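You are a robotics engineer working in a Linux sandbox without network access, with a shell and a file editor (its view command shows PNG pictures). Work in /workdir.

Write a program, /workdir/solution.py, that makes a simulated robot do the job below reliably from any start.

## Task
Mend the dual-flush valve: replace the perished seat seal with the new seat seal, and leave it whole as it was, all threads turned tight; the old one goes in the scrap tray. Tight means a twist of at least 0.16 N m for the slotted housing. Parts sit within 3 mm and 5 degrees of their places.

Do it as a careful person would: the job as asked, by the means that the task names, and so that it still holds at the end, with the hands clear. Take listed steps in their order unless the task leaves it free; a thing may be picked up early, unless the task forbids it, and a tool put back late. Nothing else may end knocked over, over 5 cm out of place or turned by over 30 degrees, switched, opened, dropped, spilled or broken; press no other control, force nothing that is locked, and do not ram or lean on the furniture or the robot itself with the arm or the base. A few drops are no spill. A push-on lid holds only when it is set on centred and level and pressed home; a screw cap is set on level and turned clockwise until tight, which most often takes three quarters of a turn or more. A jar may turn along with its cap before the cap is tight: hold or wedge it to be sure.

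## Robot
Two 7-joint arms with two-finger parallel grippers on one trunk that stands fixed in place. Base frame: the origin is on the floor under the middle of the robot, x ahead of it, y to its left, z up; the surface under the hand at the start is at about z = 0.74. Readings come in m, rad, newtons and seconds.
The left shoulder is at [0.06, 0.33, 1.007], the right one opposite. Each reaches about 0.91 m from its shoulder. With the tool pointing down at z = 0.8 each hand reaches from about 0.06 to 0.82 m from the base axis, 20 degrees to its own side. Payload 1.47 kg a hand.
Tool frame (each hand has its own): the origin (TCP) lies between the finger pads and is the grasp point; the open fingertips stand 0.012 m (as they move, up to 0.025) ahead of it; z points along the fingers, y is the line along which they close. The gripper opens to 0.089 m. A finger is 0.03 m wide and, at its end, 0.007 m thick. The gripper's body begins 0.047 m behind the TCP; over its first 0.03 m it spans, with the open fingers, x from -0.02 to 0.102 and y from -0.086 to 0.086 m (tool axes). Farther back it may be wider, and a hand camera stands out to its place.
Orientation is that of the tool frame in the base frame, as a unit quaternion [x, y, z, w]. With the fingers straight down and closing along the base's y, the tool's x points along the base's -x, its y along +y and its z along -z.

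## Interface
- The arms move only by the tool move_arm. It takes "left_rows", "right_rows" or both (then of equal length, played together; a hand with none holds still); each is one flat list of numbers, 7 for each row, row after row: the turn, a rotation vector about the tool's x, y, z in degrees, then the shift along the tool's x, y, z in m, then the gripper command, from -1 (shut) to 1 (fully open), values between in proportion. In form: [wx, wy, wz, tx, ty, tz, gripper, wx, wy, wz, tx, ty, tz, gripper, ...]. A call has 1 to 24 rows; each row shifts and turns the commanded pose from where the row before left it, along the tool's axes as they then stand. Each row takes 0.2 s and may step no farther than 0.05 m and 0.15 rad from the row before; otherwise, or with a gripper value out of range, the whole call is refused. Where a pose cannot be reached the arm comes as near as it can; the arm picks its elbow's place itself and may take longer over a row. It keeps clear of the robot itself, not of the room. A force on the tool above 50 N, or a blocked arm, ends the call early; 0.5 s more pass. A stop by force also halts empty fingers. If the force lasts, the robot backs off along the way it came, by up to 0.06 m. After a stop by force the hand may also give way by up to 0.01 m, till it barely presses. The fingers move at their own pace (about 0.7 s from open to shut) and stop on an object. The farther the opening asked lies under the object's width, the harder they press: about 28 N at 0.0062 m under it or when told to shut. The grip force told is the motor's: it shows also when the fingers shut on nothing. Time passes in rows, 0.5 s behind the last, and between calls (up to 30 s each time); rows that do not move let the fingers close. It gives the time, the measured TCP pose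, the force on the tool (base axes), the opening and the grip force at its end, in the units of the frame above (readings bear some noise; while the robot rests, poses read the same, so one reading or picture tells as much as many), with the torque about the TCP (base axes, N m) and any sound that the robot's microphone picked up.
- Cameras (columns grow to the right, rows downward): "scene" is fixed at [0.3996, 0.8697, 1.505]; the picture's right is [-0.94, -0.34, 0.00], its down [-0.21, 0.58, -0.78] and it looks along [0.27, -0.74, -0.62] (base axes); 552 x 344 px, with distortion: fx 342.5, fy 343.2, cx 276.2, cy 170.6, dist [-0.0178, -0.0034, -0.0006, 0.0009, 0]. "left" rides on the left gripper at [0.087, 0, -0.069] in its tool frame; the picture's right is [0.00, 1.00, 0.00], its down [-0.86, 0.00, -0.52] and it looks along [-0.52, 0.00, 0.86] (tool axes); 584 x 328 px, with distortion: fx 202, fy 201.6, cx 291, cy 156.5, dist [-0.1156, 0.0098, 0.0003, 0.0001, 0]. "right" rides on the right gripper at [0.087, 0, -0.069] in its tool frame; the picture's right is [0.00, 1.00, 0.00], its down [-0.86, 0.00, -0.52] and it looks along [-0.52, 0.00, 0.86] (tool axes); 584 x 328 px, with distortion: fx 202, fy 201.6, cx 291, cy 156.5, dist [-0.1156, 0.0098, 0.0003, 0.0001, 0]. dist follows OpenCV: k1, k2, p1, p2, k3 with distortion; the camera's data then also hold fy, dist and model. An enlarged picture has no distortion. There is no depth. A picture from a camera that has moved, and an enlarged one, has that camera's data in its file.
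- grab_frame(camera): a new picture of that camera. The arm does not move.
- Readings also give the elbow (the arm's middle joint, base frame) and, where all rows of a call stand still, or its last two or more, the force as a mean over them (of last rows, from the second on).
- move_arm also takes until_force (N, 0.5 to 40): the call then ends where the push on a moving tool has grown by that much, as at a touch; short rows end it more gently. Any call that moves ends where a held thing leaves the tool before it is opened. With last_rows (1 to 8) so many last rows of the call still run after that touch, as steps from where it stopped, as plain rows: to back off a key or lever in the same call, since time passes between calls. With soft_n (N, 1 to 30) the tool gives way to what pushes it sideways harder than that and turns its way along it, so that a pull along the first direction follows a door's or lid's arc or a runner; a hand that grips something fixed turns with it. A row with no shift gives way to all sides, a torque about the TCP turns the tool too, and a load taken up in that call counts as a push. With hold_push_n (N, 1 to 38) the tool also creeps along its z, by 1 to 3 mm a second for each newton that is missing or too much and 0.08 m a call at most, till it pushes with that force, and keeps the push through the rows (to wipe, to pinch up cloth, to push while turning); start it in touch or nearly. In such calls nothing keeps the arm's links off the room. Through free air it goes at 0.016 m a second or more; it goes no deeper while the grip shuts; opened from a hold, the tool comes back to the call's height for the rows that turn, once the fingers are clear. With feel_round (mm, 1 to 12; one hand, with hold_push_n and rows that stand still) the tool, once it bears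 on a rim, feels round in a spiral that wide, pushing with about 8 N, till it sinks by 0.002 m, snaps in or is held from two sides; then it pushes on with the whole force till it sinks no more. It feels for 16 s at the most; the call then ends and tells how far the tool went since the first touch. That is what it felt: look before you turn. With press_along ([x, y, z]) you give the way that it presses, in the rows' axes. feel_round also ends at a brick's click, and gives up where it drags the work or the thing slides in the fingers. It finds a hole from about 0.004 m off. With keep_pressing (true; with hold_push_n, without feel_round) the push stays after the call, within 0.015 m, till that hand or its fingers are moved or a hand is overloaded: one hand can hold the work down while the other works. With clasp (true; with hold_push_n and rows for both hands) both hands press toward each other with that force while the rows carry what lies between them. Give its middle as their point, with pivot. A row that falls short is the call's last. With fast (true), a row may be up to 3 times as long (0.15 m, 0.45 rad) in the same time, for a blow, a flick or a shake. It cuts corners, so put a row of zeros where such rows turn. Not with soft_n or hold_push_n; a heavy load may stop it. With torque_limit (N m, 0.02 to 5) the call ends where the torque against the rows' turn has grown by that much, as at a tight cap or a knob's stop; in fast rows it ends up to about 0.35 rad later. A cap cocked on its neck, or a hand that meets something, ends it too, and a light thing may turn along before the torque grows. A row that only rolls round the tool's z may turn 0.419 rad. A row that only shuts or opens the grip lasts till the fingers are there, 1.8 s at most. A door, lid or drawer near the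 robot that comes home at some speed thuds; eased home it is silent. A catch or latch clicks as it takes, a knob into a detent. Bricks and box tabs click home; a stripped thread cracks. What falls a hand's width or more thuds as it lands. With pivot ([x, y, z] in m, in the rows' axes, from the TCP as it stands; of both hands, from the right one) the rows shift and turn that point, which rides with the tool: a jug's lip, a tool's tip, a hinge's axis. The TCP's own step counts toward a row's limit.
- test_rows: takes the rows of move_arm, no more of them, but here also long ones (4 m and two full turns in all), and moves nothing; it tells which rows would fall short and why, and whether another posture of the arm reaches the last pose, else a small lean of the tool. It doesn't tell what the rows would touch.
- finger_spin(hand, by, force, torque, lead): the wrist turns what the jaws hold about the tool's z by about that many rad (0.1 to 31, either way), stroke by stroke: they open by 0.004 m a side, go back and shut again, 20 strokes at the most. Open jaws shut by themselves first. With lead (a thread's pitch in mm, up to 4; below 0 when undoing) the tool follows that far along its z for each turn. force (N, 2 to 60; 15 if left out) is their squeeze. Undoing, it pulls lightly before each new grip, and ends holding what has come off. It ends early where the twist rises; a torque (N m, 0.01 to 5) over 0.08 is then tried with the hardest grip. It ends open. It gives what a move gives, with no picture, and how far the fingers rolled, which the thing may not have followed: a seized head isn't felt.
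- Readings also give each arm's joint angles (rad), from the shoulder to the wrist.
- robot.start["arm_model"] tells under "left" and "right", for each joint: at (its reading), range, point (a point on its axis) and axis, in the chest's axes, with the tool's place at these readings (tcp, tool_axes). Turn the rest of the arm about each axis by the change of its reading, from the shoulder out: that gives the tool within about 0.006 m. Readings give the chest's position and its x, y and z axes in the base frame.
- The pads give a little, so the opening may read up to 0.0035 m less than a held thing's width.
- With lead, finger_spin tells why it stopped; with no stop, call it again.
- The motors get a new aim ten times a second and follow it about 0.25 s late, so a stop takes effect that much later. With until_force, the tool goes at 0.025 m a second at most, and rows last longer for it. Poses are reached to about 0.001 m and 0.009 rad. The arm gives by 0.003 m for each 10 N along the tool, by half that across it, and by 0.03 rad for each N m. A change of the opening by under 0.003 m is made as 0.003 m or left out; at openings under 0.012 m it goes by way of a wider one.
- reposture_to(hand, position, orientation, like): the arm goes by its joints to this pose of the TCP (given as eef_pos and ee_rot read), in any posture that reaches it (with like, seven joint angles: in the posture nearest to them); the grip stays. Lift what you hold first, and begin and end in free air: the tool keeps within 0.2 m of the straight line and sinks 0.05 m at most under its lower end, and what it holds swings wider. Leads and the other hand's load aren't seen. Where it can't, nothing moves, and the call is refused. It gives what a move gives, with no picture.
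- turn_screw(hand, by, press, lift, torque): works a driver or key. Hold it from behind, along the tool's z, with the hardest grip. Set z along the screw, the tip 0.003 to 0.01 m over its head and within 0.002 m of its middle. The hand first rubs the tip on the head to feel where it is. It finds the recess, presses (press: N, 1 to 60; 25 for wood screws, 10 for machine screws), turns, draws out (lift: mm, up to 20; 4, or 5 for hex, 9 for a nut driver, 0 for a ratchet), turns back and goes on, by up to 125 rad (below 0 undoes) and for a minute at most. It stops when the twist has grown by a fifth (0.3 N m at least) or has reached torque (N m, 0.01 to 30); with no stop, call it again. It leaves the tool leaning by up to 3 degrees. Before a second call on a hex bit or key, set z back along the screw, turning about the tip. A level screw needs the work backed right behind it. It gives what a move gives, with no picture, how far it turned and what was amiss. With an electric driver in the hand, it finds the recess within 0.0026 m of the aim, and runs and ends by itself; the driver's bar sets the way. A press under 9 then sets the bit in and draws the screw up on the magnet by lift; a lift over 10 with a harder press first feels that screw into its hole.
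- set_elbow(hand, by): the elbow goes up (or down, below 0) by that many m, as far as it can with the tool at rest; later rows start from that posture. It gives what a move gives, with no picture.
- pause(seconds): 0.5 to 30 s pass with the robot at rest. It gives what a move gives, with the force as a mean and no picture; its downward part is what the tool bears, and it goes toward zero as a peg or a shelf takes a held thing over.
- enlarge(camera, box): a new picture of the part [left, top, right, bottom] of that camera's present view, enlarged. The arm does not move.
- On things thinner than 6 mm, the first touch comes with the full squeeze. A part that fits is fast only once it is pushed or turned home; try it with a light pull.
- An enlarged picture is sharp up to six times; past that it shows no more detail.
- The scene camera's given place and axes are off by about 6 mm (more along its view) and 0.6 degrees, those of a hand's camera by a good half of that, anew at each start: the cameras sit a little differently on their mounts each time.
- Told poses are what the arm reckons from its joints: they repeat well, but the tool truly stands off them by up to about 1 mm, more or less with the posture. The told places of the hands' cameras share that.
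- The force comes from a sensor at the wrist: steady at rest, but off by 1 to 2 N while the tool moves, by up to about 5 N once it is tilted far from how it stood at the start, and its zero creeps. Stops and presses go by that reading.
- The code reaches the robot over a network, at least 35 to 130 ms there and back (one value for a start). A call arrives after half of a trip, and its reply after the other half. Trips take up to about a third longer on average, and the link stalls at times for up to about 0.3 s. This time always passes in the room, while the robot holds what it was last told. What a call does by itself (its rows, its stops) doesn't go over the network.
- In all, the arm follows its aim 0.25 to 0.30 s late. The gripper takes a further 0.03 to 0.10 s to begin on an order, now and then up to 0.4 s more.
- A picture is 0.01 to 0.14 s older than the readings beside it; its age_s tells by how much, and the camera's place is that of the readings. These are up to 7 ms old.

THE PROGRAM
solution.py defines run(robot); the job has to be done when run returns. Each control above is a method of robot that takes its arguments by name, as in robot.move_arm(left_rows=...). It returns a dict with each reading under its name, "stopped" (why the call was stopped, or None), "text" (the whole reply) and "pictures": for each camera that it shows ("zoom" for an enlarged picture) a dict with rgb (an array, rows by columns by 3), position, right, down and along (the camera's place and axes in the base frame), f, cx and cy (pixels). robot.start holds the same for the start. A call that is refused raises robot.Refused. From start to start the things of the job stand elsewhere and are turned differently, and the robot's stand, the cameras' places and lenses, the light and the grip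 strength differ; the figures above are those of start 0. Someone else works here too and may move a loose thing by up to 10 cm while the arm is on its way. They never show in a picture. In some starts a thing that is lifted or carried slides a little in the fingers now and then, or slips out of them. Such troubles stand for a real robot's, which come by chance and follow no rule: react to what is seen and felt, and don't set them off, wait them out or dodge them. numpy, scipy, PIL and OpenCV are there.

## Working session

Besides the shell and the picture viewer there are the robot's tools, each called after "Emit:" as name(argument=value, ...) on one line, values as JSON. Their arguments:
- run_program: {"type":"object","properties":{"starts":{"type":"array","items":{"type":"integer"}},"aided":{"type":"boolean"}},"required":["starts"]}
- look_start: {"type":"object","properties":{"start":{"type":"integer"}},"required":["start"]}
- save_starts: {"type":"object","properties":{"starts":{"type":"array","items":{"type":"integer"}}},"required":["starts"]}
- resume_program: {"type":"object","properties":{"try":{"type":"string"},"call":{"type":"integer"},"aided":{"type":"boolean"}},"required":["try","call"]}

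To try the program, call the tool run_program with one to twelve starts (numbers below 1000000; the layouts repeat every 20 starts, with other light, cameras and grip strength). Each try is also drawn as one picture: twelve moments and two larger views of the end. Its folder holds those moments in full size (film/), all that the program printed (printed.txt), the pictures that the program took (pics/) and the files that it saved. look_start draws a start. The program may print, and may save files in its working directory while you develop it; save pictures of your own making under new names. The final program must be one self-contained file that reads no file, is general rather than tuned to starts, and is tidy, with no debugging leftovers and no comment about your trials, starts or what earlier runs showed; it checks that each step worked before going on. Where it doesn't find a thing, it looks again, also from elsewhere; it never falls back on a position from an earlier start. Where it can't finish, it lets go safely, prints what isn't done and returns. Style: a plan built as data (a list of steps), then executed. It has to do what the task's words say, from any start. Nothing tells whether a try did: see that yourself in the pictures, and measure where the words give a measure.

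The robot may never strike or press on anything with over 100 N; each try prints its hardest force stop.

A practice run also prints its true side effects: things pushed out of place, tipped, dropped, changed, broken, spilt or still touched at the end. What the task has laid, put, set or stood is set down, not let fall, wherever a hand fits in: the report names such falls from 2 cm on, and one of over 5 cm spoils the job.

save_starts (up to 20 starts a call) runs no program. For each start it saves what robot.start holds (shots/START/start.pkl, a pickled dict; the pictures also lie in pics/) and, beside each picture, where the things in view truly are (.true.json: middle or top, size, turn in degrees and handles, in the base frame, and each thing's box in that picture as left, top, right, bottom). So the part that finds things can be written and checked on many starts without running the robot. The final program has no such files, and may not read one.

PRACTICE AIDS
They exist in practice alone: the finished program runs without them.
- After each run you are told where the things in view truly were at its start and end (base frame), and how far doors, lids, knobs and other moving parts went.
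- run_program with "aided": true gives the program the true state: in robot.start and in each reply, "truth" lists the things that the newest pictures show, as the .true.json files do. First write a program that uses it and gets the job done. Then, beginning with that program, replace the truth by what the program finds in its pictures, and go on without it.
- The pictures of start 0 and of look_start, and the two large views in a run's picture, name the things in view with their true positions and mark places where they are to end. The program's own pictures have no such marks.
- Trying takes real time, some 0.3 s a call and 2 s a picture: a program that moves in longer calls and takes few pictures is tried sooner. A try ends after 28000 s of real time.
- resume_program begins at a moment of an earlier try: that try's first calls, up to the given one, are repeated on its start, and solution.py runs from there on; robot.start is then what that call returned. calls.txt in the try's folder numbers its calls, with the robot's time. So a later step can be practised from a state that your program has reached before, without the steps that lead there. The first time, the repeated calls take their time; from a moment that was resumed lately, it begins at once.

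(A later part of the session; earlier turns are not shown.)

```bash
cd /workdir; ls -la . dev runs | head -100; cat dev/lib.py; cat dev/collect.py
```

```text
.:
total 48
drwxr-xr-x  7 agent agent  4096 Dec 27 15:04 .
drwxr-xr-x 22 root  root   4096 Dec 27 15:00 ..
drwxr-xr-x  2 agent agent  4096 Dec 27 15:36 dev
-rw-r--r--  1 agent agent   512 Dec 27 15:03 lay.py
drwxr-xr-x  2 agent agent  4096 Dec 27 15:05 pics
drwxr-xr-x 16 agent agent  4096 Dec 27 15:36 runs
drwxr-xr-x 22 agent agent  4096 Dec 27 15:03 shots
-rw-r--r--  1 agent agent 13989 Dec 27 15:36 solution.py
drwxr-xr-x  3 agent agent  4096 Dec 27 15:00 start0

dev:
total 72
drwxr-xr-x 2 agent agent 4096 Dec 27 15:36 .
drwxr-xr-x 7 agent agent 4096 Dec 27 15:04 ..
-rw-r--r-- 1 agent agent 9807 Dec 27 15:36 collect.py
-rw-r--r-- 1 agent agent  804 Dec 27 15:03 e1.py
-rw-r--r-- 1 agent agent 1077 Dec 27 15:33 e10.py
-rw-r--r-- 1 agent agent 1168 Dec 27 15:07 e2.py
-rw-r--r-- 1 agent agent 1018 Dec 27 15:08 e3.py
-rw-r--r-- 1 agent agent 1043 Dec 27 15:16 e4.py
-rw-r--r-- 1 agent agent  507 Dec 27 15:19 e5.py
-rw-r--r-- 1 agent agent 1293 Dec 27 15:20 e6.py
-rw-r--r-- 1 agent agent 1410 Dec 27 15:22 e7.py
-rw-r--r-- 1 agent agent 1696 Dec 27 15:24 e8.py
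-rw-r--r-- 1 agent agent 2020 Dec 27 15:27 e9.py
-rw-r--r-- 1 agent agent 4182 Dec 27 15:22 lib.py
-rw-r--r-- 1 agent agent  446 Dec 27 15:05 mont.py

runs:
total 64
drwxr-xr-x 16 agent agent 4096 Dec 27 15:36 .
drwxr-xr-x  7 agent agent 4096 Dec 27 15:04 ..
drwxr-xr-x  4 agent agent 4096 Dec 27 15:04 002_start0
drwxr-xr-x  4 agent agent 4096 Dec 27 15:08 003_start0
drwxr-xr-x  4 agent agent 4096 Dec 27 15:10 004_start0
drwxr-xr-x  4 agent agent 4096 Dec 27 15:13 005_start0
drwxr-xr-x  4 agent agent 4096 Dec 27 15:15 006_start0
drwxr-xr-x  4 agent agent 4096 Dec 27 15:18 007_start0
drwxr-xr-x  3 agent agent 4096 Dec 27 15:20 008_start0
drwxr-xr-x  4 agent agent 4096 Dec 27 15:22 009_start0
drwxr-xr-x  4 agent agent 4096 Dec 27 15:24 010_start0
drwxr-xr-x  4 agent agent 4096 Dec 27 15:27 011_start0
drwxr-xr-x  4 agent agent 4096 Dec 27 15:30 012_start0
drwxr-xr-x  4 agent agent 4096 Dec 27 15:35 013_start6
drwxr-xr-x  4 agent agent 4096 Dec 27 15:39 014_start13
drwxr-xr-x  4 agent agent 4096 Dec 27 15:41 014_start6
import numpy as np, cv2, math
from scipy.spatial.transform import Rotation as Rot
from PIL import Image
DOWN=np.array([[-1.,0,0],[0,1,0],[0,0,-1]])
def ori(yaw=0,pitch=0):
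    # yaw about base z (deg), pitch>0: fingers lean forward (+x)
    return Rot.from_euler('z',yaw,degrees=True).as_matrix()@Rot.from_euler('y',-pitch,degrees=True).as_matrix()@DOWN
class Bot:
    def __init__(s,robot):
        s.r=robot; s.last=robot.start; s.n=0
        s.grip={h:(-1. if s.last[h+'_gripper_force']>5 else min(1.,s.last[h+'_finger_gap']/0.0888*2-1)) for h in ('left','right')}
        s.cmd={h:s.pose(h) for h in ('left','right')}
    def pose(s,h):
        return np.array(s.last[h+'_eef_pos']),Rot.from_quat(s.last[h+'_ee_rot']).as_matrix()
    def call(s,name,**k):
        r=getattr(s.r,name)(**k)
        if 'left_eef_pos' in r: s.last=r
        return r
    def rows(s,h,p,R,step=0.04,astep=0.13,p0=None,R0=None,g=None):
        if p0 is None: p0,R0=s.cmd[h]
        if R is None: R=R0
        if g is None: g=s.grip[h]
        p=np.array(p,float)
        rv=Rot.from_matrix(R0.T@R).as_rotvec()
        n=max(1,int(math.ceil(max(np.linalg.norm(p-p0)/step,np.linalg.norm(rv)/astep))))
        out=[];Rc=R0
        for i in range(n):
            out.append(list(np.degrees(rv/n))+list(Rc.T@(p-p0)/n)+[g])
            Rc=Rc@Rot.from_rotvec(rv/n).as_matrix()
        return out
    def play(s,h,rows,**k):
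        for i in range(0,len(rows),24):
            r=s.call('move_arm',**{h+'_rows':[float(x) for row in rows[i:i+24] for x in row]},**k)
            if r['stopped']:
                print('STOP',r['stopped'][:110]); s.cmd[h]=s.pose(h); break
            p,R=s.cmd[h]
            for row in rows[i:i+24]:
                p=p+R@np.array(row[3:6]); R=R@Rot.from_rotvec(np.radians(row[:3])).as_matrix()
            s.cmd[h]=(p,R)
        return r
    def go(s,h,p,R=None,step=0.04,**k):
        r=s.play(h,s.rows(h,p,R,step),**k)
        return r
    def setgrip(s,h,gap,n=1):
        s.grip[h]=float(np.clip(gap/0.089*2-1,-1,1))
        return s.play(h,[[0]*6+[s.grip[h]]]*n)
    def show(s,h,tag=''):
        l=s.last
        print(tag,'t',l['t'],'pos',l[h+'_eef_pos'],'rot',l[h+'_ee_rot'],'F',l[h+'_contact_force'],'T',l[h+'_ft_torque'],'gap',l[h+'_finger_gap'],'gf',l[h+'_gripper_force'],'stopped',bool(l['stopped']),extra(l))
    def pic(s,cam):
        return s.r.grab_frame(camera=cam)['pictures'][cam]
    def zoom(s,cam,box):
        return s.r.enlarge(camera=cam,box=[int(round(b)) for b in box])['pictures']['zoom']
    def zoom_at(s,cam,pic,P,half):
        u,v=project(pic,np.array([P]))[0]
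        H,W=pic['rgb'].shape[:2]
        hw=half*W/H
        u=np.clip(u,hw,W-hw); v=np.clip(v,half,H-half)
        return s.zoom(cam,[u-hw,v-half,u+hw,v+half])
def project(pic,P):
    P=np.asarray(P,float)-pic['position']
    z=P@pic['along']; x=P@pic['right']/z; y=P@pic['down']/z
    d=pic.get('dist')
    if d is not None:
        r2=x*x+y*y; k=1+d[0]*r2+d[1]*r2**2+d[4]*r2**3
        x,y=x*k+2*d[2]*x*y+d[3]*(r2+2*x*x),y*k+d[2]*(r2+2*y*y)+2*d[3]*x*y
    return np.stack([pic['f']*x+pic['cx'],pic.get('fy',pic['f'])*y+pic['cy']],-1)
def truth(r):
    for t in r.get('truth',[]):
        if any(w in t['name'] for w in ('shirt','tub','leaflet','cloth','towel')): continue
        key=str([t.get(k) for k in ('centre','top','yaw','tilt')])
        if SEEN.get(t['name'])==key: continue
        SEEN[t['name']]=key
        print('   T',t['name'],t.get('centre',t.get('top')),t.get('size'),'yaw',t.get('yaw'),'tilt',t.get('tilt'),t.get('foot_top_z'),{k:v for k,v in t.items() if k not in('name','centre','top','size','yaw','tilt','foot_top_z','box')} or '')
def snap(b,cam,P=None,half=50):
    r=b.r.grab_frame(camera=cam); p=r['pictures'][cam]
    if P is not None: b.zoom_at(cam,p,P,half)
    return r

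SEEN={}
def extra(r):
    return [l for l in r['text'].split('\n') if not l.startswith(('t:','left_','right_','chest','left joints','right joints','stopped in'))]
def tip(gap): return float(np.interp(gap,[0.0,0.022,0.036,0.046,0.058,0.07,0.0888],[0.0245,0.025,0.0246,0.0236,0.0217,0.019,0.0123]))
def corner_tcp(P,R,gap):
    return np.array(P)-R@np.array([0.015,0,tip(gap)])
import pickle
T0=0.74
SPEC={ # name: truth name, grip dia, bottom z on valve, corner height, height
 'cap':('top cap',0.031,0.963,0.002,0.022),'collar':('stop collar',0.038,0.925,0.0015,0.018),
 'housing':('slotted housing',0.058,0.810,0.078,0.12),'ring':('ballast ring',0.036,0.885,0.0015,0.012),
 'float':('half-flush float',0.045,0.845,0.008,0.04),'disc':('lift disc',0.032,0.829,0.0075,0.016),
 'old':('perished seat seal',0.048,0.821,0.0005,0.008),'new':('new seat seal',0.048,0.821,-0.003,0.008)}
SH={'left':np.array([0.06,0.33]),'right':np.array([0.06,-0.33])}
LOG=[]
class Lost(Exception): pass
def run(robot):
    try: work(robot)
    except Lost as e: print('LOST',e)
    finally: pickle.dump(LOG,open('log.pkl','wb'))
def work(robot):
    b=Bot(robot); TR={}
    def upd(r):
        for t in r.get('truth',[]): TR[t['name']]=t
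    upd(robot.start)
    V=np.array(TR['top cap']['centre'][:2]); N=np.array(TR['new seat seal']['centre'][:2]); S=np.array(TR['scrap']['top'][:2])
    h=min(SH,key=lambda k:max(np.linalg.norm(q-SH[k]) for q in (V,N,S))+0.5*np.linalg.norm(V-SH[k])); sg=1 if h=='left' else -1
    o='right' if h=='left' else 'left'
    print('hand',h,V,N,S)
    def shot(tag,P=None,half=None,cam=None):
        cam=cam or h
        if P is None:
            r=robot.grab_frame(camera=cam); pic=r['pictures'][cam]
        else:
            p,R=b.pose(h); base=dict(robot.start['pictures'][h])
            base.update(position=p+R@[0.087,0,-0.0695],right=R@[0,1,0],down=R@[-0.856,0,-0.517],along=R@[-0.517,0,0.856])
            u,v=project(base,np.array([P]))[0]; hw=half*584/328
            u=np.clip(u,hw,584-hw); v=np.clip(v,half,328-half)
            r=robot.enlarge(camera=h,box=[int(u-hw),int(v-half),int(u+hw),int(v+half)]); pic=r['pictures']['zoom']
        upd(r)
        LOG.append(dict(tag=tag,cam=cam,hand=h,pic=pic,truth={t['name']:t for t in r.get('truth',[])},known=dict(TR),pose=b.pose(h),gap=b.last[h+'_finger_gap'],t=b.last['t']))
        return r
    def lean(P,pitch=42):
        d=np.array(P[:2])-SH[h]; return ori(0.5*np.degrees(np.arctan2(d[1],d[0])),pitch)
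    def go(p,R=None,step=0.04,**k):
        r=b.go(h,p,R,step,**k)
        ex=[e for e in extra(r) if 'stops so far' not in e]
        if ex: print('   NOTE t',r['t'],ex,r[h+'_joint angles'])
        return r
    def back(R):
        f=R[:,2].copy(); f[2]=0; return -f/np.linalg.norm(f)
    def up(z): 
        p,R=b.cmd[h]; return go([p[0],p[1],z],R)
    def bottom(n):
        t=TR[SPEC[n][0]]; return np.array(t['centre'])-[0,0,SPEC[n][4]/2]
    def report(n,tag):
        t=TR.get(SPEC[n][0]); p,R=b.pose(h)
        if t is None: return
        off=np.array(t['centre'])-p; bk=back(R)
        print(f"  {n} {tag} t={b.last['t']} fwd={-off@bk*1e3:.1f} side={off@R[:,1]*1e3:.1f} up={off[2]*1e3:.1f} tilt={t['tilt']} gap={b.last[h+'_finger_gap']} gf={b.last[h+'_gripper_force']} at={t['centre']} seen={SPEC[n][0] in LOG[-1]['truth']}")
    def held(n):
        t=TR[SPEC[n][0]]; p,R=b.pose(h)
        return SPEC[n][0] in LOG[-1]['truth'] and np.linalg.norm(np.array(t['centre'])-p)<0.08
    def lost(n):
        report(n,'LOST?'); shot('scene',cam='scene'); report(n,'scene'); b.call('pause',seconds=2); shot('scene',cam='scene'); shot('other',cam=o); report(n,'scene')
        raise Lost(n)
    b.go(o,[0.30,-sg*0.45,1.15],ori(0))
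    if b.last[h+'_joint angles'][6]>0:
        r=b.call('reposture_to',hand=h,position=[0.38,sg*0.25,1.18],orientation=[0,1,0,0],like=[1.2,-0.5,-0.45,1.7,-0.25,1.9,-2.4]); b.cmd[h]=b.pose(h); print(r[h+'_joint angles'])
    go([V[0]-0.28,V[1]+0.5*(SH[h][1]-V[1]),1.08],ori(0,0))
    shot('survey'); shot('fingers',b.cmd[h][0]+b.cmd[h][1]@[0,0,-0.005],75)
    RV=lean(V); BV=back(RV)
    def tcp(n,B,R,c=None): return corner_tcp(np.array(B)+[0,0,SPEC[n][3] if c is None else c],R,SPEC[n][1])
    go(tcp('cap',[*V,0.963],RV)+BV*0.05+[0,0,0.05],RV)
    shot('valve_far'); shot('valve',[*V,0.945],65)
    row=V[0]-0.2
    ys=[V[1]+d for d in (-0.25,-0.15,-0.05,0.05,0.15,0.25)]
    if sg*V[1]>0.1: ys=[y-sg*0.1 for y in ys]
    order=['ring','float','disc','collar','cap','housing'][::sg]
    order=['housing','cap','collar','ring','float','disc'][::sg]
    spot={n:np.array([row,y]) for n,y in zip(order,ys)}
    def opening(n): b.grip[h]=((0.048 if n=='disc' else SPEC[n][1])+0.016)/0.0888*2-1
    def take_off(n):
        _,D,z0,c,H=SPEC[n]; G=tcp(n,[*V,z0],RV); opening(n)
        if n=='housing': b.grip[h]=0.8
        go([*(G+BV*0.06)[:2],max(b.cmd[h][0][2],G[2])],RV); go(G+BV*0.06,RV)
        shot('before_'+n,[*V,z0+H/2],55 if n!='housing' else 100)
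        go(G,RV,0.005,until_force=5); b.setgrip(h,0)
        shot('on_'+n,[*V,z0+H/2],60 if n!='housing' else 120); report(n,'gripped')
        go(G+[0,0,0.015],RV,0.004); go(G+[0,0,0.991-z0],RV,0.015)
        shot('off_'+n,[*V,0.985+H/3],60 if n!='housing' else 130); report(n,'off')
        if not held(n): lost(n)
    def put(n,P,zt):
        _,D,z0,c,H=SPEC[n]; R=lean(P); G=tcp(n,[*P,zt],R)
        go([G[0],G[1],b.cmd[h][0][2]],R)
        if n=='old': shot('tray')
        go(G+[0,0,0.02],R)
        shot('put_'+n,[*P,zt+0.02+H/2],60 if n!='housing' else 130); report(n,'low')
        if n!='old' and not held(n): lost(n)
        go(G+[0,0,-0.004],R,0.004,until_force=2.5); b.setgrip(h,(0.048 if n=='disc' else D)+0.016)
        go(G+[0,0,0.03],R,0.015); go(G+back(R)*0.03+[0,0,0.14],R)
        shot('parked_'+n); report(n,'parked')
    def turn(deg,lead=0.0025,step=20,**k):
        n=int(math.ceil(abs(deg)/step))
        r=b.play(h,[[0,0,deg/n,0,0,deg/n/360*lead,b.grip[h]]]*n,**k)
        ex=[e for e in extra(r) if 'stops so far' not in e]
        if ex: print('   NOTE t',r['t'],ex)
        return r
    def straddle():
        b.grip[h]=0.78; R=lean(V,0); R=ori(0)
        go([V[0]-0.07,V[1],0.955],lean(V,20)); go([V[0]-0.05,V[1],0.942],R); go([*V,0.942],R,0.01); b.grip[h]=0.072/0.0888*2-1
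        go([*V,0.925],R,0.002,until_force=2); print('  palm',b.last[h+'_eef_pos'],b.last[h+'_joint angles'])
        z=b.last[h+'_eef_pos'][2]; go([*V,z+0.002],R); return z
    def unstraddle():
        b.grip[h]=0.78; R=ori(0); go([*V,0.942],R); go([V[0]-0.06,V[1],0.945],R,0.02)
    for n in ('cap','collar'):
        take_off(n); put(n,spot[n],T0)
    zp=straddle(); shot('topdown',[*V,0.92],90)
    if h=='right': turn(255,0)
    for k in range(3):
        p,R=b.cmd[h]; go([*V,zp+0.002],R); b.setgrip(h,0); b.show(h,'  regrip')
        turn(-25,step=4); turn(-230); b.show(h,'  turned'); print('  ',b.last[h+'_joint angles'])
        b.setgrip(h,0.072)
        if k<2 or h=='left': turn(255,0)
    unstraddle(); up(1.0)
    for n in ('housing','ring','float','disc'):
        take_off(n); put(n,spot[n],T0)
    take_off('old'); up(1.03); shot('scene',cam='scene'); S=np.array(TR['scrap']['top'][:2]); put('old',S,0.744)
    def pick(n):
        _,D,z0,c,H=SPEC[n]
        for attempt in range(3):
            B=bottom(n); R=lean(B); G=tcp(n,B,R,0.001 if (c<0.002 and n!='new') else None); opening(n)
            up(max(b.cmd[h][0][2],1.03)); Hv=G+back(R)*0.04+[0,0,0.12]
            go([Hv[0],Hv[1],1.03],R); go(Hv,R); shot('hover_'+n)
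            if np.linalg.norm(bottom(n)-B)>0.004: print('  MOVED',n,B,bottom(n),b.last['t']); continue
            go(G+[0,0,0.035],R); shot('near_'+n,B+[0,0,H/2],60 if n!='housing' else 130)
            if np.linalg.norm(bottom(n)-B)>0.004 or SPEC[n][0] not in LOG[-1]['truth']: shot('scene',cam='scene'); print('  MOVED late',n,B,bottom(n),b.last['t']); continue
            go(G,R,0.005,until_force=3); b.setgrip(h,0.045 if n=='new' else 0)
            if abs(b.last[h+'_finger_gap']-D)>0.003:
                opening(n); go(G+[0,0,0.1],R); shot('scene',cam='scene'); print('  MISSED',n,B,bottom(n),b.last['t']); continue
            go(G+[0,0,0.015],R,0.004); up(G[2]+0.991-B[2]); return
        raise Lost(n)
    def fit(n):
        _,D,z0,c,H=SPEC[n]; G=tcp(n,[*V,0.989],RV)
        go([G[0],G[1],b.cmd[h][0][2]],RV); go(G,RV)
        shot('over_'+n,[*V,0.985+H/3],60 if n!='housing' else 130); report(n,'over')
        if not held(n): lost(n)
        if TR[SPEC[n][0]]['tilt']>4: lost(n)
        off=bottom(n)-b.pose(h)[0]; G=np.array([*V,0.979])-off
        go(G+[0,0,0.004],RV)
        for k in range(4):
            r=go(G+[0,0,-0.012],RV,0.003,until_force=5); b.show(h,'  enter')
            if not r['stopped']: break
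            F=np.array(r[h+'_contact_force']); d=F[:2]/max(np.linalg.norm(F[:2]),0.3)*0.0007; G[:2]+=d
        if n=='cap':
            r=go(G+[0,0,-0.025],RV,0.002,until_force=18); b.show(h,'  press')
        else:
            go(G+[0,0,z0-0.979+0.006],RV,0.005,until_force=10); b.show(h,'  low')
            go(G+[0,0,z0-0.979-0.004],RV,0.002,until_force=5 if n!='new' else 2.5); b.show(h,'  seat')
        b.setgrip(h,(0.048 if n=='disc' else D)+0.016)
        p,R=b.cmd[h]; go(p+[0,0,0.003],R); go(p+BV*0.06+[0,0,0.01],R,0.02)
        shot('fitted_'+n,[*V,z0+H/2],55 if n!='housing' else 100); report(n,'fitted')
    for n in ('new','disc','float','ring','housing'):
        pick(n); fit(n)
    zp=straddle()
    if h=='left': turn(-255,0)
    for k in range(4):
        p,R=b.cmd[h]; go([*V,zp+0.004],R); b.setgrip(h,0)
        R0=b.cmd[h][1]; r=turn(255,step=12,torque_limit=0.1); b.show(h,'  screwed')
        done=bool(r['stopped'])
        if done:
            for i in range(14):
                turn(2.5)
                if abs(b.last[h+'_ft_torque'][2])>0.27: break
            b.show(h,'  tight')
        a=np.degrees(Rot.from_matrix(R0.T@b.cmd[h][1]).as_rotvec()[2])%360
        b.setgrip(h,0.072)
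        if done:
            turn(255-a if h=='left' else -a,0); break
        turn(-255,0)
    unstraddle(); up(1.03)
    for n in ('collar','cap'):
        pick(n); fit(n)
    go([V[0]-0.15,V[1],1.05],lean(V,30)); shot('final')
```

```bash
cd /workdir; ls runs/014_start13 runs/014_start6; cat runs/014_start13/printed.txt | cut -c1-260 | head -120; python3 -c "
import pickle
for r in ('014_start13','014_start6'):
    L=pickle.load(open(f'runs/{r}/log.pkl','rb'))
    print([ (l['tag'],l['pic']['rgb'].shape[:2]) for l in L])
print(L[0]['pic'].keys(), L[1]['pic'].keys())
"
```

```text
runs/014_start13:
calls.txt
film
film.png
log.pkl
pics
printed.txt
solution.py

runs/014_start6:
calls.txt
film
film.png
log.pkl
pics
printed.txt
solution.py
hand left [0.71 0.16] [0.723 0.448] [ 0.703 -0.156]
  cap gripped t=13.2 fwd=5.3 side=1.2 up=-19.4 tilt=0 gap=0.0308 gf=27.8 at=[0.71, 0.16, 0.974] seen=True
   NOTE t 14.7 ['heard: pop'] [0.559, 0.26, -0.316, 1.941, -0.112, 0.23, -2.882]
  cap off t=15.4 fwd=4.9 side=1.8 up=-19.5 tilt=0 gap=0.0308 gf=27.9 at=[0.71, 0.162, 1.002] seen=True
  cap low t=19.6 fwd=4.5 side=1.5 up=-19.2 tilt=0 gap=0.0308 gf=27.9 at=[0.51, -0.088, 0.771] seen=True
STOP stopped in row 6 (left hand): the force on the tool changed by as much as was asked; the commanded pose now li
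  cap parked t=25.1 fwd=35.7 side=-0.2 up=-159.4 tilt=0 gap=0.0468 gf=0.1 at=[0.51, -0.089, 0.751] seen=True
  collar gripped t=32.1 fwd=6.0 side=1.5 up=-20.6 tilt=0 gap=0.0375 gf=27.8 at=[0.71, 0.161, 0.934] seen=True
  collar off t=35.0 fwd=5.8 side=2.0 up=-20.4 tilt=0 gap=0.0375 gf=28.2 at=[0.71, 0.164, 1.0] seen=True
  collar low t=39.1 fwd=4.8 side=1.1 up=-21.0 tilt=0 gap=0.0375 gf=27.4 at=[0.509, 0.012, 0.769] seen=True
STOP stopped in row 7 (left hand): the force on the tool changed by as much as was asked; the commanded pose now li
  collar parked t=44.9 fwd=33.6 side=1.4 up=-161.3 tilt=0 gap=0.0535 gf=0.0 at=[0.509, 0.012, 0.749] seen=True
STOP stopped in row 7 (left hand): the force on the tool changed by as much as was asked; the commanded pose now li
  palm [0.7092, 0.1599, 0.9333] [0.271, 0.785, -0.023, 0.998, 0.01, 1.358, -2.892]
  regrip t 55.1 pos [0.7101, 0.1594, 0.9359] rot [-0.003, 1.0, -0.004, 0.002] F [1.0, -2.2, 1.8] T [-0.14, -0.01, 0.02] gap 0.058 gf 28.0 stopped False []
  turned t 60.1 pos [0.7092, 0.1584, 0.9369] rot [0.793, 0.609, -0.005, 0.002] F [-2.5, -3.1, 2.1] T [-0.05, 0.02, -0.03] gap 0.058 gf 27.5 stopped False []
   [0.604, 0.894, -0.716, 0.958, 0.552, 1.454, 1.34]
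  regrip t 67.5 pos [0.7105, 0.1594, 0.9353] rot [0.001, 1.0, -0.002, 0.0] F [-0.7, -2.4, 1.8] T [0.02, 0.05, 0.03] gap 0.058 gf 27.4 stopped False []
  turned t 72.5 pos [0.7093, 0.1587, 0.9365] rot [0.793, 0.609, -0.004, 0.002] F [-2.7, -2.4, 2.2] T [-0.05, 0.06, -0.02] gap 0.058 gf 27.8 stopped False []
   [0.607, 0.897, -0.726, 0.958, 0.559, 1.456, 1.339]
  regrip t 79.6 pos [0.7106, 0.1593, 0.934] rot [-0.002, 1.0, -0.002, -0.001] F [-0.7, -2.3, 0.1] T [-0.02, -0.01, 0.02] gap 0.058 gf 27.5 stopped False []
  turned t 84.7 pos [0.71, 0.1603, 0.9356] rot [0.792, 0.611, -0.001, 0.001] F [-0.9, -0.3, -0.1] T [-0.06, 0.05, 0.0] gap 0.058 gf 27.5 stopped False []
   [0.606, 0.894, -0.714, 0.965, 0.543, 1.445, 1.346]
  housing gripped t=100.0 fwd=3.1 side=0.9 up=-42.2 tilt=1 gap=0.0577 gf=28.0 at=[0.71, 0.161, 0.87] seen=True
  housing off t=104.5 fwd=3.8 side=1.2 up=-41.8 tilt=1 gap=0.0577 gf=27.5 at=[0.711, 0.162, 1.052] seen=True
  housing low t=109.3 fwd=3.2 side=0.9 up=-43.0 tilt=1 gap=0.0577 gf=27.6 at=[0.51, -0.19, 0.821] seen=True
STOP stopped in row 7 (left hand): the force on the tool changed by as much as was asked; the commanded pose now li
  housing parked t=115.7 fwd=35.5 side=-0.4 up=-184.1 tilt=0 gap=0.0736 gf=0.0 at=[0.511, -0.191, 0.8] seen=True
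  ring gripped t=124.4 fwd=5.9 side=1.4 up=-24.3 tilt=0 gap=0.0356 gf=27.2 at=[0.71, 0.161, 0.891] seen=True
  ring off t=127.8 fwd=5.9 side=1.7 up=-24.1 tilt=0 gap=0.0356 gf=27.7 at=[0.71, 0.162, 0.997] seen=True
  ring low t=132.5 fwd=7.0 side=0.2 up=-22.9 tilt=0 gap=0.0356 gf=28.0 at=[0.511, 0.11, 0.767] seen=True
STOP stopped in row 7 (left hand): the force on the tool changed by as much as was asked; the commanded pose now li
  ring parked t=139.1 fwd=36.9 side=0.9 up=-162.4 tilt=0 gap=0.0515 gf=0.1 at=[0.511, 0.11, 0.746] seen=True
  float gripped t=146.3 fwd=5.3 side=1.4 up=-15.8 tilt=0 gap=0.0445 gf=27.7 at=[0.71, 0.161, 0.865] seen=True
  float off t=150.1 fwd=5.4 side=2.1 up=-16.3 tilt=0 gap=0.0445 gf=27.5 at=[0.71, 0.162, 1.01] seen=True
  float low t=154.1 fwd=5.2 side=0.4 up=-16.4 tilt=0 gap=0.0445 gf=28.3 at=[0.509, 0.211, 0.778] seen=True
STOP stopped in row 7 (left hand): the force on the tool changed by as much as was asked; the commanded pose now li
  float parked t=159.8 fwd=33.4 side=0.5 up=-155.6 tilt=0 gap=0.0613 gf=0.0 at=[0.509, 0.211, 0.76] seen=True
  disc gripped t=167.0 fwd=5.7 side=1.4 up=-27.6 tilt=0 gap=0.0316 gf=28.0 at=[0.71, 0.161, 0.837] seen=True
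  disc off t=171.1 fwd=6.3 side=3.4 up=-27.0 tilt=0 gap=0.0316 gf=27.9 at=[0.711, 0.163, 0.999] seen=True
  disc low t=175.4 fwd=3.9 side=0.2 up=-29.1 tilt=0 gap=0.0316 gf=28.3 at=[0.508, 0.311, 0.767] seen=True
STOP stopped in row 6 (left hand): the force on the tool changed by as much as was asked; the commanded pose now li
  disc parked t=180.8 fwd=33.7 side=1.6 up=-167.6 tilt=0 gap=0.0636 gf=0.2 at=[0.508, 0.311, 0.748] seen=True
  old gripped t=190.0 fwd=4.4 side=1.3 up=-24.3 tilt=0 gap=0.0473 gf=27.5 at=[0.71, 0.161, 0.825] seen=True
  old off t=195.6 fwd=4.7 side=1.0 up=-30.0 tilt=0 gap=0.0272 gf=25.4 at=[0.71, 0.162, 0.989] seen=True
  old low t=200.7 fwd=5.4 side=2.5 up=-31.4 tilt=0 gap=0.0269 gf=25.1 at=[0.704, -0.154, 0.761] seen=True
STOP stopped in row 7 (left hand): the force on the tool changed by as much as was asked; the commanded pose now li
  old parked t=206.2 fwd=35.5 side=1.0 up=-163.9 tilt=0 gap=0.0644 gf=0.1 at=[0.704, -0.155, 0.748] seen=True
   NOTE t 211.6 ['left hand out of reach, approached as far as the arm can: row 13 (row 13: joint 1, 3, 7 at its end (1 is at the shoulder); short by 0.038 m and 0.017 rad)'] [-3.075, -0.063, 3.075, 2.122, -0.068, 0.223, -3.067]
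  new over t=225.8 fwd=-37.7 side=401.4 up=-250.5 tilt=0 gap=0.0451 gf=0.0 at=[0.723, 0.448, 0.76] seen=True
  new LOST? t=225.8 fwd=-37.7 side=401.4 up=-250.5 tilt=0 gap=0.0451 gf=0.0 at=[0.723, 0.448, 0.76] seen=True
  new scene t=225.8 fwd=-37.7 side=401.4 up=-250.5 tilt=0 gap=0.0451 gf=0.0 at=[0.723, 0.448, 0.76] seen=True
  new scene t=228.4 fwd=-37.8 side=401.2 up=-250.5 tilt=0 gap=0.0451 gf=0.0 at=[0.723, 0.448, 0.76] seen=True
LOST new
[('survey', (328, 584)), ('fingers', (327, 584)), ('valve_far', (328, 584)), ('valve', (327, 584)), ('before_cap', (327, 584)), ('on_cap', (327, 584)), ('off_cap', (327, 584)), ('put_cap', (327, 584)), ('parked_cap', (328, 584)), ('before_collar', (327, 584)), ('on_collar', (327, 584)), ('off_collar', (327, 584)), ('put_collar', (327, 584)), ('parked_collar', (328, 584)), ('topdown', (327, 584)), ('before_housing', (327, 584)), ('on_housing', (327, 584)), ('off_housing', (327, 584)), ('put_housing', (327, 584)), ('parked_housing', (328, 584)), ('before_ring', (327, 584)), ('on_ring', (327, 584)), ('off_ring', (327, 584)), ('put_ring', (327, 584)), ('parked_ring', (328, 584)), ('before_float', (327, 584)), ('on_float', (327, 584)), ('off_float', (327, 584)), ('put_float', (327, 584)), ('parked_float', (328, 584)), ('before_disc', (327, 584)), ('on_disc', (327, 584)), ('off_disc', (327, 584)), ('put_disc', (327, 584)), ('parked_disc', (328, 584)), ('before_old', (327, 584)), ('on_old', (327, 584)), ('off_old', (327, 584)), ('scene', (344, 552)), ('tray', (328, 584)), ('put_old', (327, 584)), ('parked_old', (328, 584)), ('hover_new', (328, 584)), ('near_new', (327, 584)), ('over_new', (327, 584)), ('scene', (344, 552)), ('scene', (344, 552)), ('other', (328, 584))]
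[('survey', (328, 584)), ('fingers', (327, 584)), ('valve_far', (328, 584)), ('valve', (327, 584)), ('before_cap', (327, 584)), ('on_cap', (327, 584)), ('off_cap', (327, 584)), ('put_cap', (327, 584)), ('parked_cap', (328, 584)), ('before_collar', (327, 584)), ('on_collar', (327, 584)), ('off_collar', (327, 584)), ('put_collar', (327, 584)), ('parked_collar', (328, 584)), ('topdown', (327, 584)), ('before_housing', (327, 584)), ('on_housing', (327, 584)), ('off_housing', (327, 584)), ('put_housing', (327, 584)), ('parked_housing', (328, 584)), ('before_ring', (327, 584)), ('on_ring', (327, 584)), ('off_ring', (327, 584)), ('put_ring', (327, 584)), ('parked_ring', (328, 584)), ('before_float', (327, 584)), ('on_float', (327, 584)), ('off_float', (327, 584)), ('put_float', (327, 584)), ('parked_float', (328, 584)), ('before_disc', (327, 584)), ('on_disc', (327, 584)), ('off_disc', (327, 584)), ('put_disc', (327, 584)), ('parked_disc', (328, 584)), ('before_old', (327, 584)), ('on_old', (327, 584)), ('off_old', (327, 584)), ('scene', (344, 552)), ('tray', (328, 584)), ('put_old', (327, 584)), ('parked_old', (328, 584)), ('hover_new', (328, 584)), ('near_new', (327, 584)), ('over_new', (327, 584)), ('fitted_new', (327, 584)), ('hover_disc', (328, 584)), ('near_disc', (327, 584)), ('over_disc', (327, 584)), ('fitted_disc', (327, 584)), ('hover_float', (328, 584)), ('near_float', (327, 584)), ('over_float', (327, 584)), ('fitted_float', (327, 584)), ('hover_ring', (328, 584)), ('near_ring', (327, 584)), ('scene', (344, 552)), ('hover_ring', (328, 584)), ('near_ring', (327, 584)), ('scene', (344, 552)), ('hover_ring', (328, 584)), ('near_ring', (327, 584)), ('scene', (344, 552))]
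dict_keys(['position', 'right', 'down', 'along', 'f', 'cx', 'cy', 'fy', 'dist', 'model', 'age_s', 'rgb']) dict_keys(['position', 'right', 'down', 'along', 'f', 'cx', 'cy', 'age_s', 'rgb'])
```

```bash
cd /workdir; cat > dev/logmont.py <<'E'
import sys,pickle,numpy as np,cv2
from PIL import Image
run,out,cols=sys.argv[1],sys.argv[2],int(sys.argv[3]); tags=sys.argv[4:]
L=pickle.load(open(f'runs/{run}/log.pkl','rb'))
ims=[]
for l in L:
    if any(l['tag']==t or (t.endswith('*') and l['tag'].startswith(t[:-1])) for t in tags):
        im=np.zeros((344,584,3),np.uint8); a=l['pic']['rgb']; im[:a.shape[0],:a.shape[1]]=a[:344,:584]
        cv2.putText(im,l['tag'],(5,20),0,0.6,(255,0,255),2); ims.append(im)
while len(ims)%cols: ims.append(np.zeros_like(ims[0]))
Image.fromarray(np.vstack([np.hstack(ims[i:i+cols]) for i in range(0,len(ims),cols)])).save(out)
E
python3 dev/logmont.py 014_start6 /tmp/a.png 3 survey fingers valve_far valve before_cap on_cap off_cap put_cap parked_cap topdown before_housing off_housing; python3 dev/logmont.py 014_start6 /tmp/b.png 3 'over_*' 'near_*' 'hover_new' hover_disc  fitted_new fitted_disc
```

```text
(no output)
```

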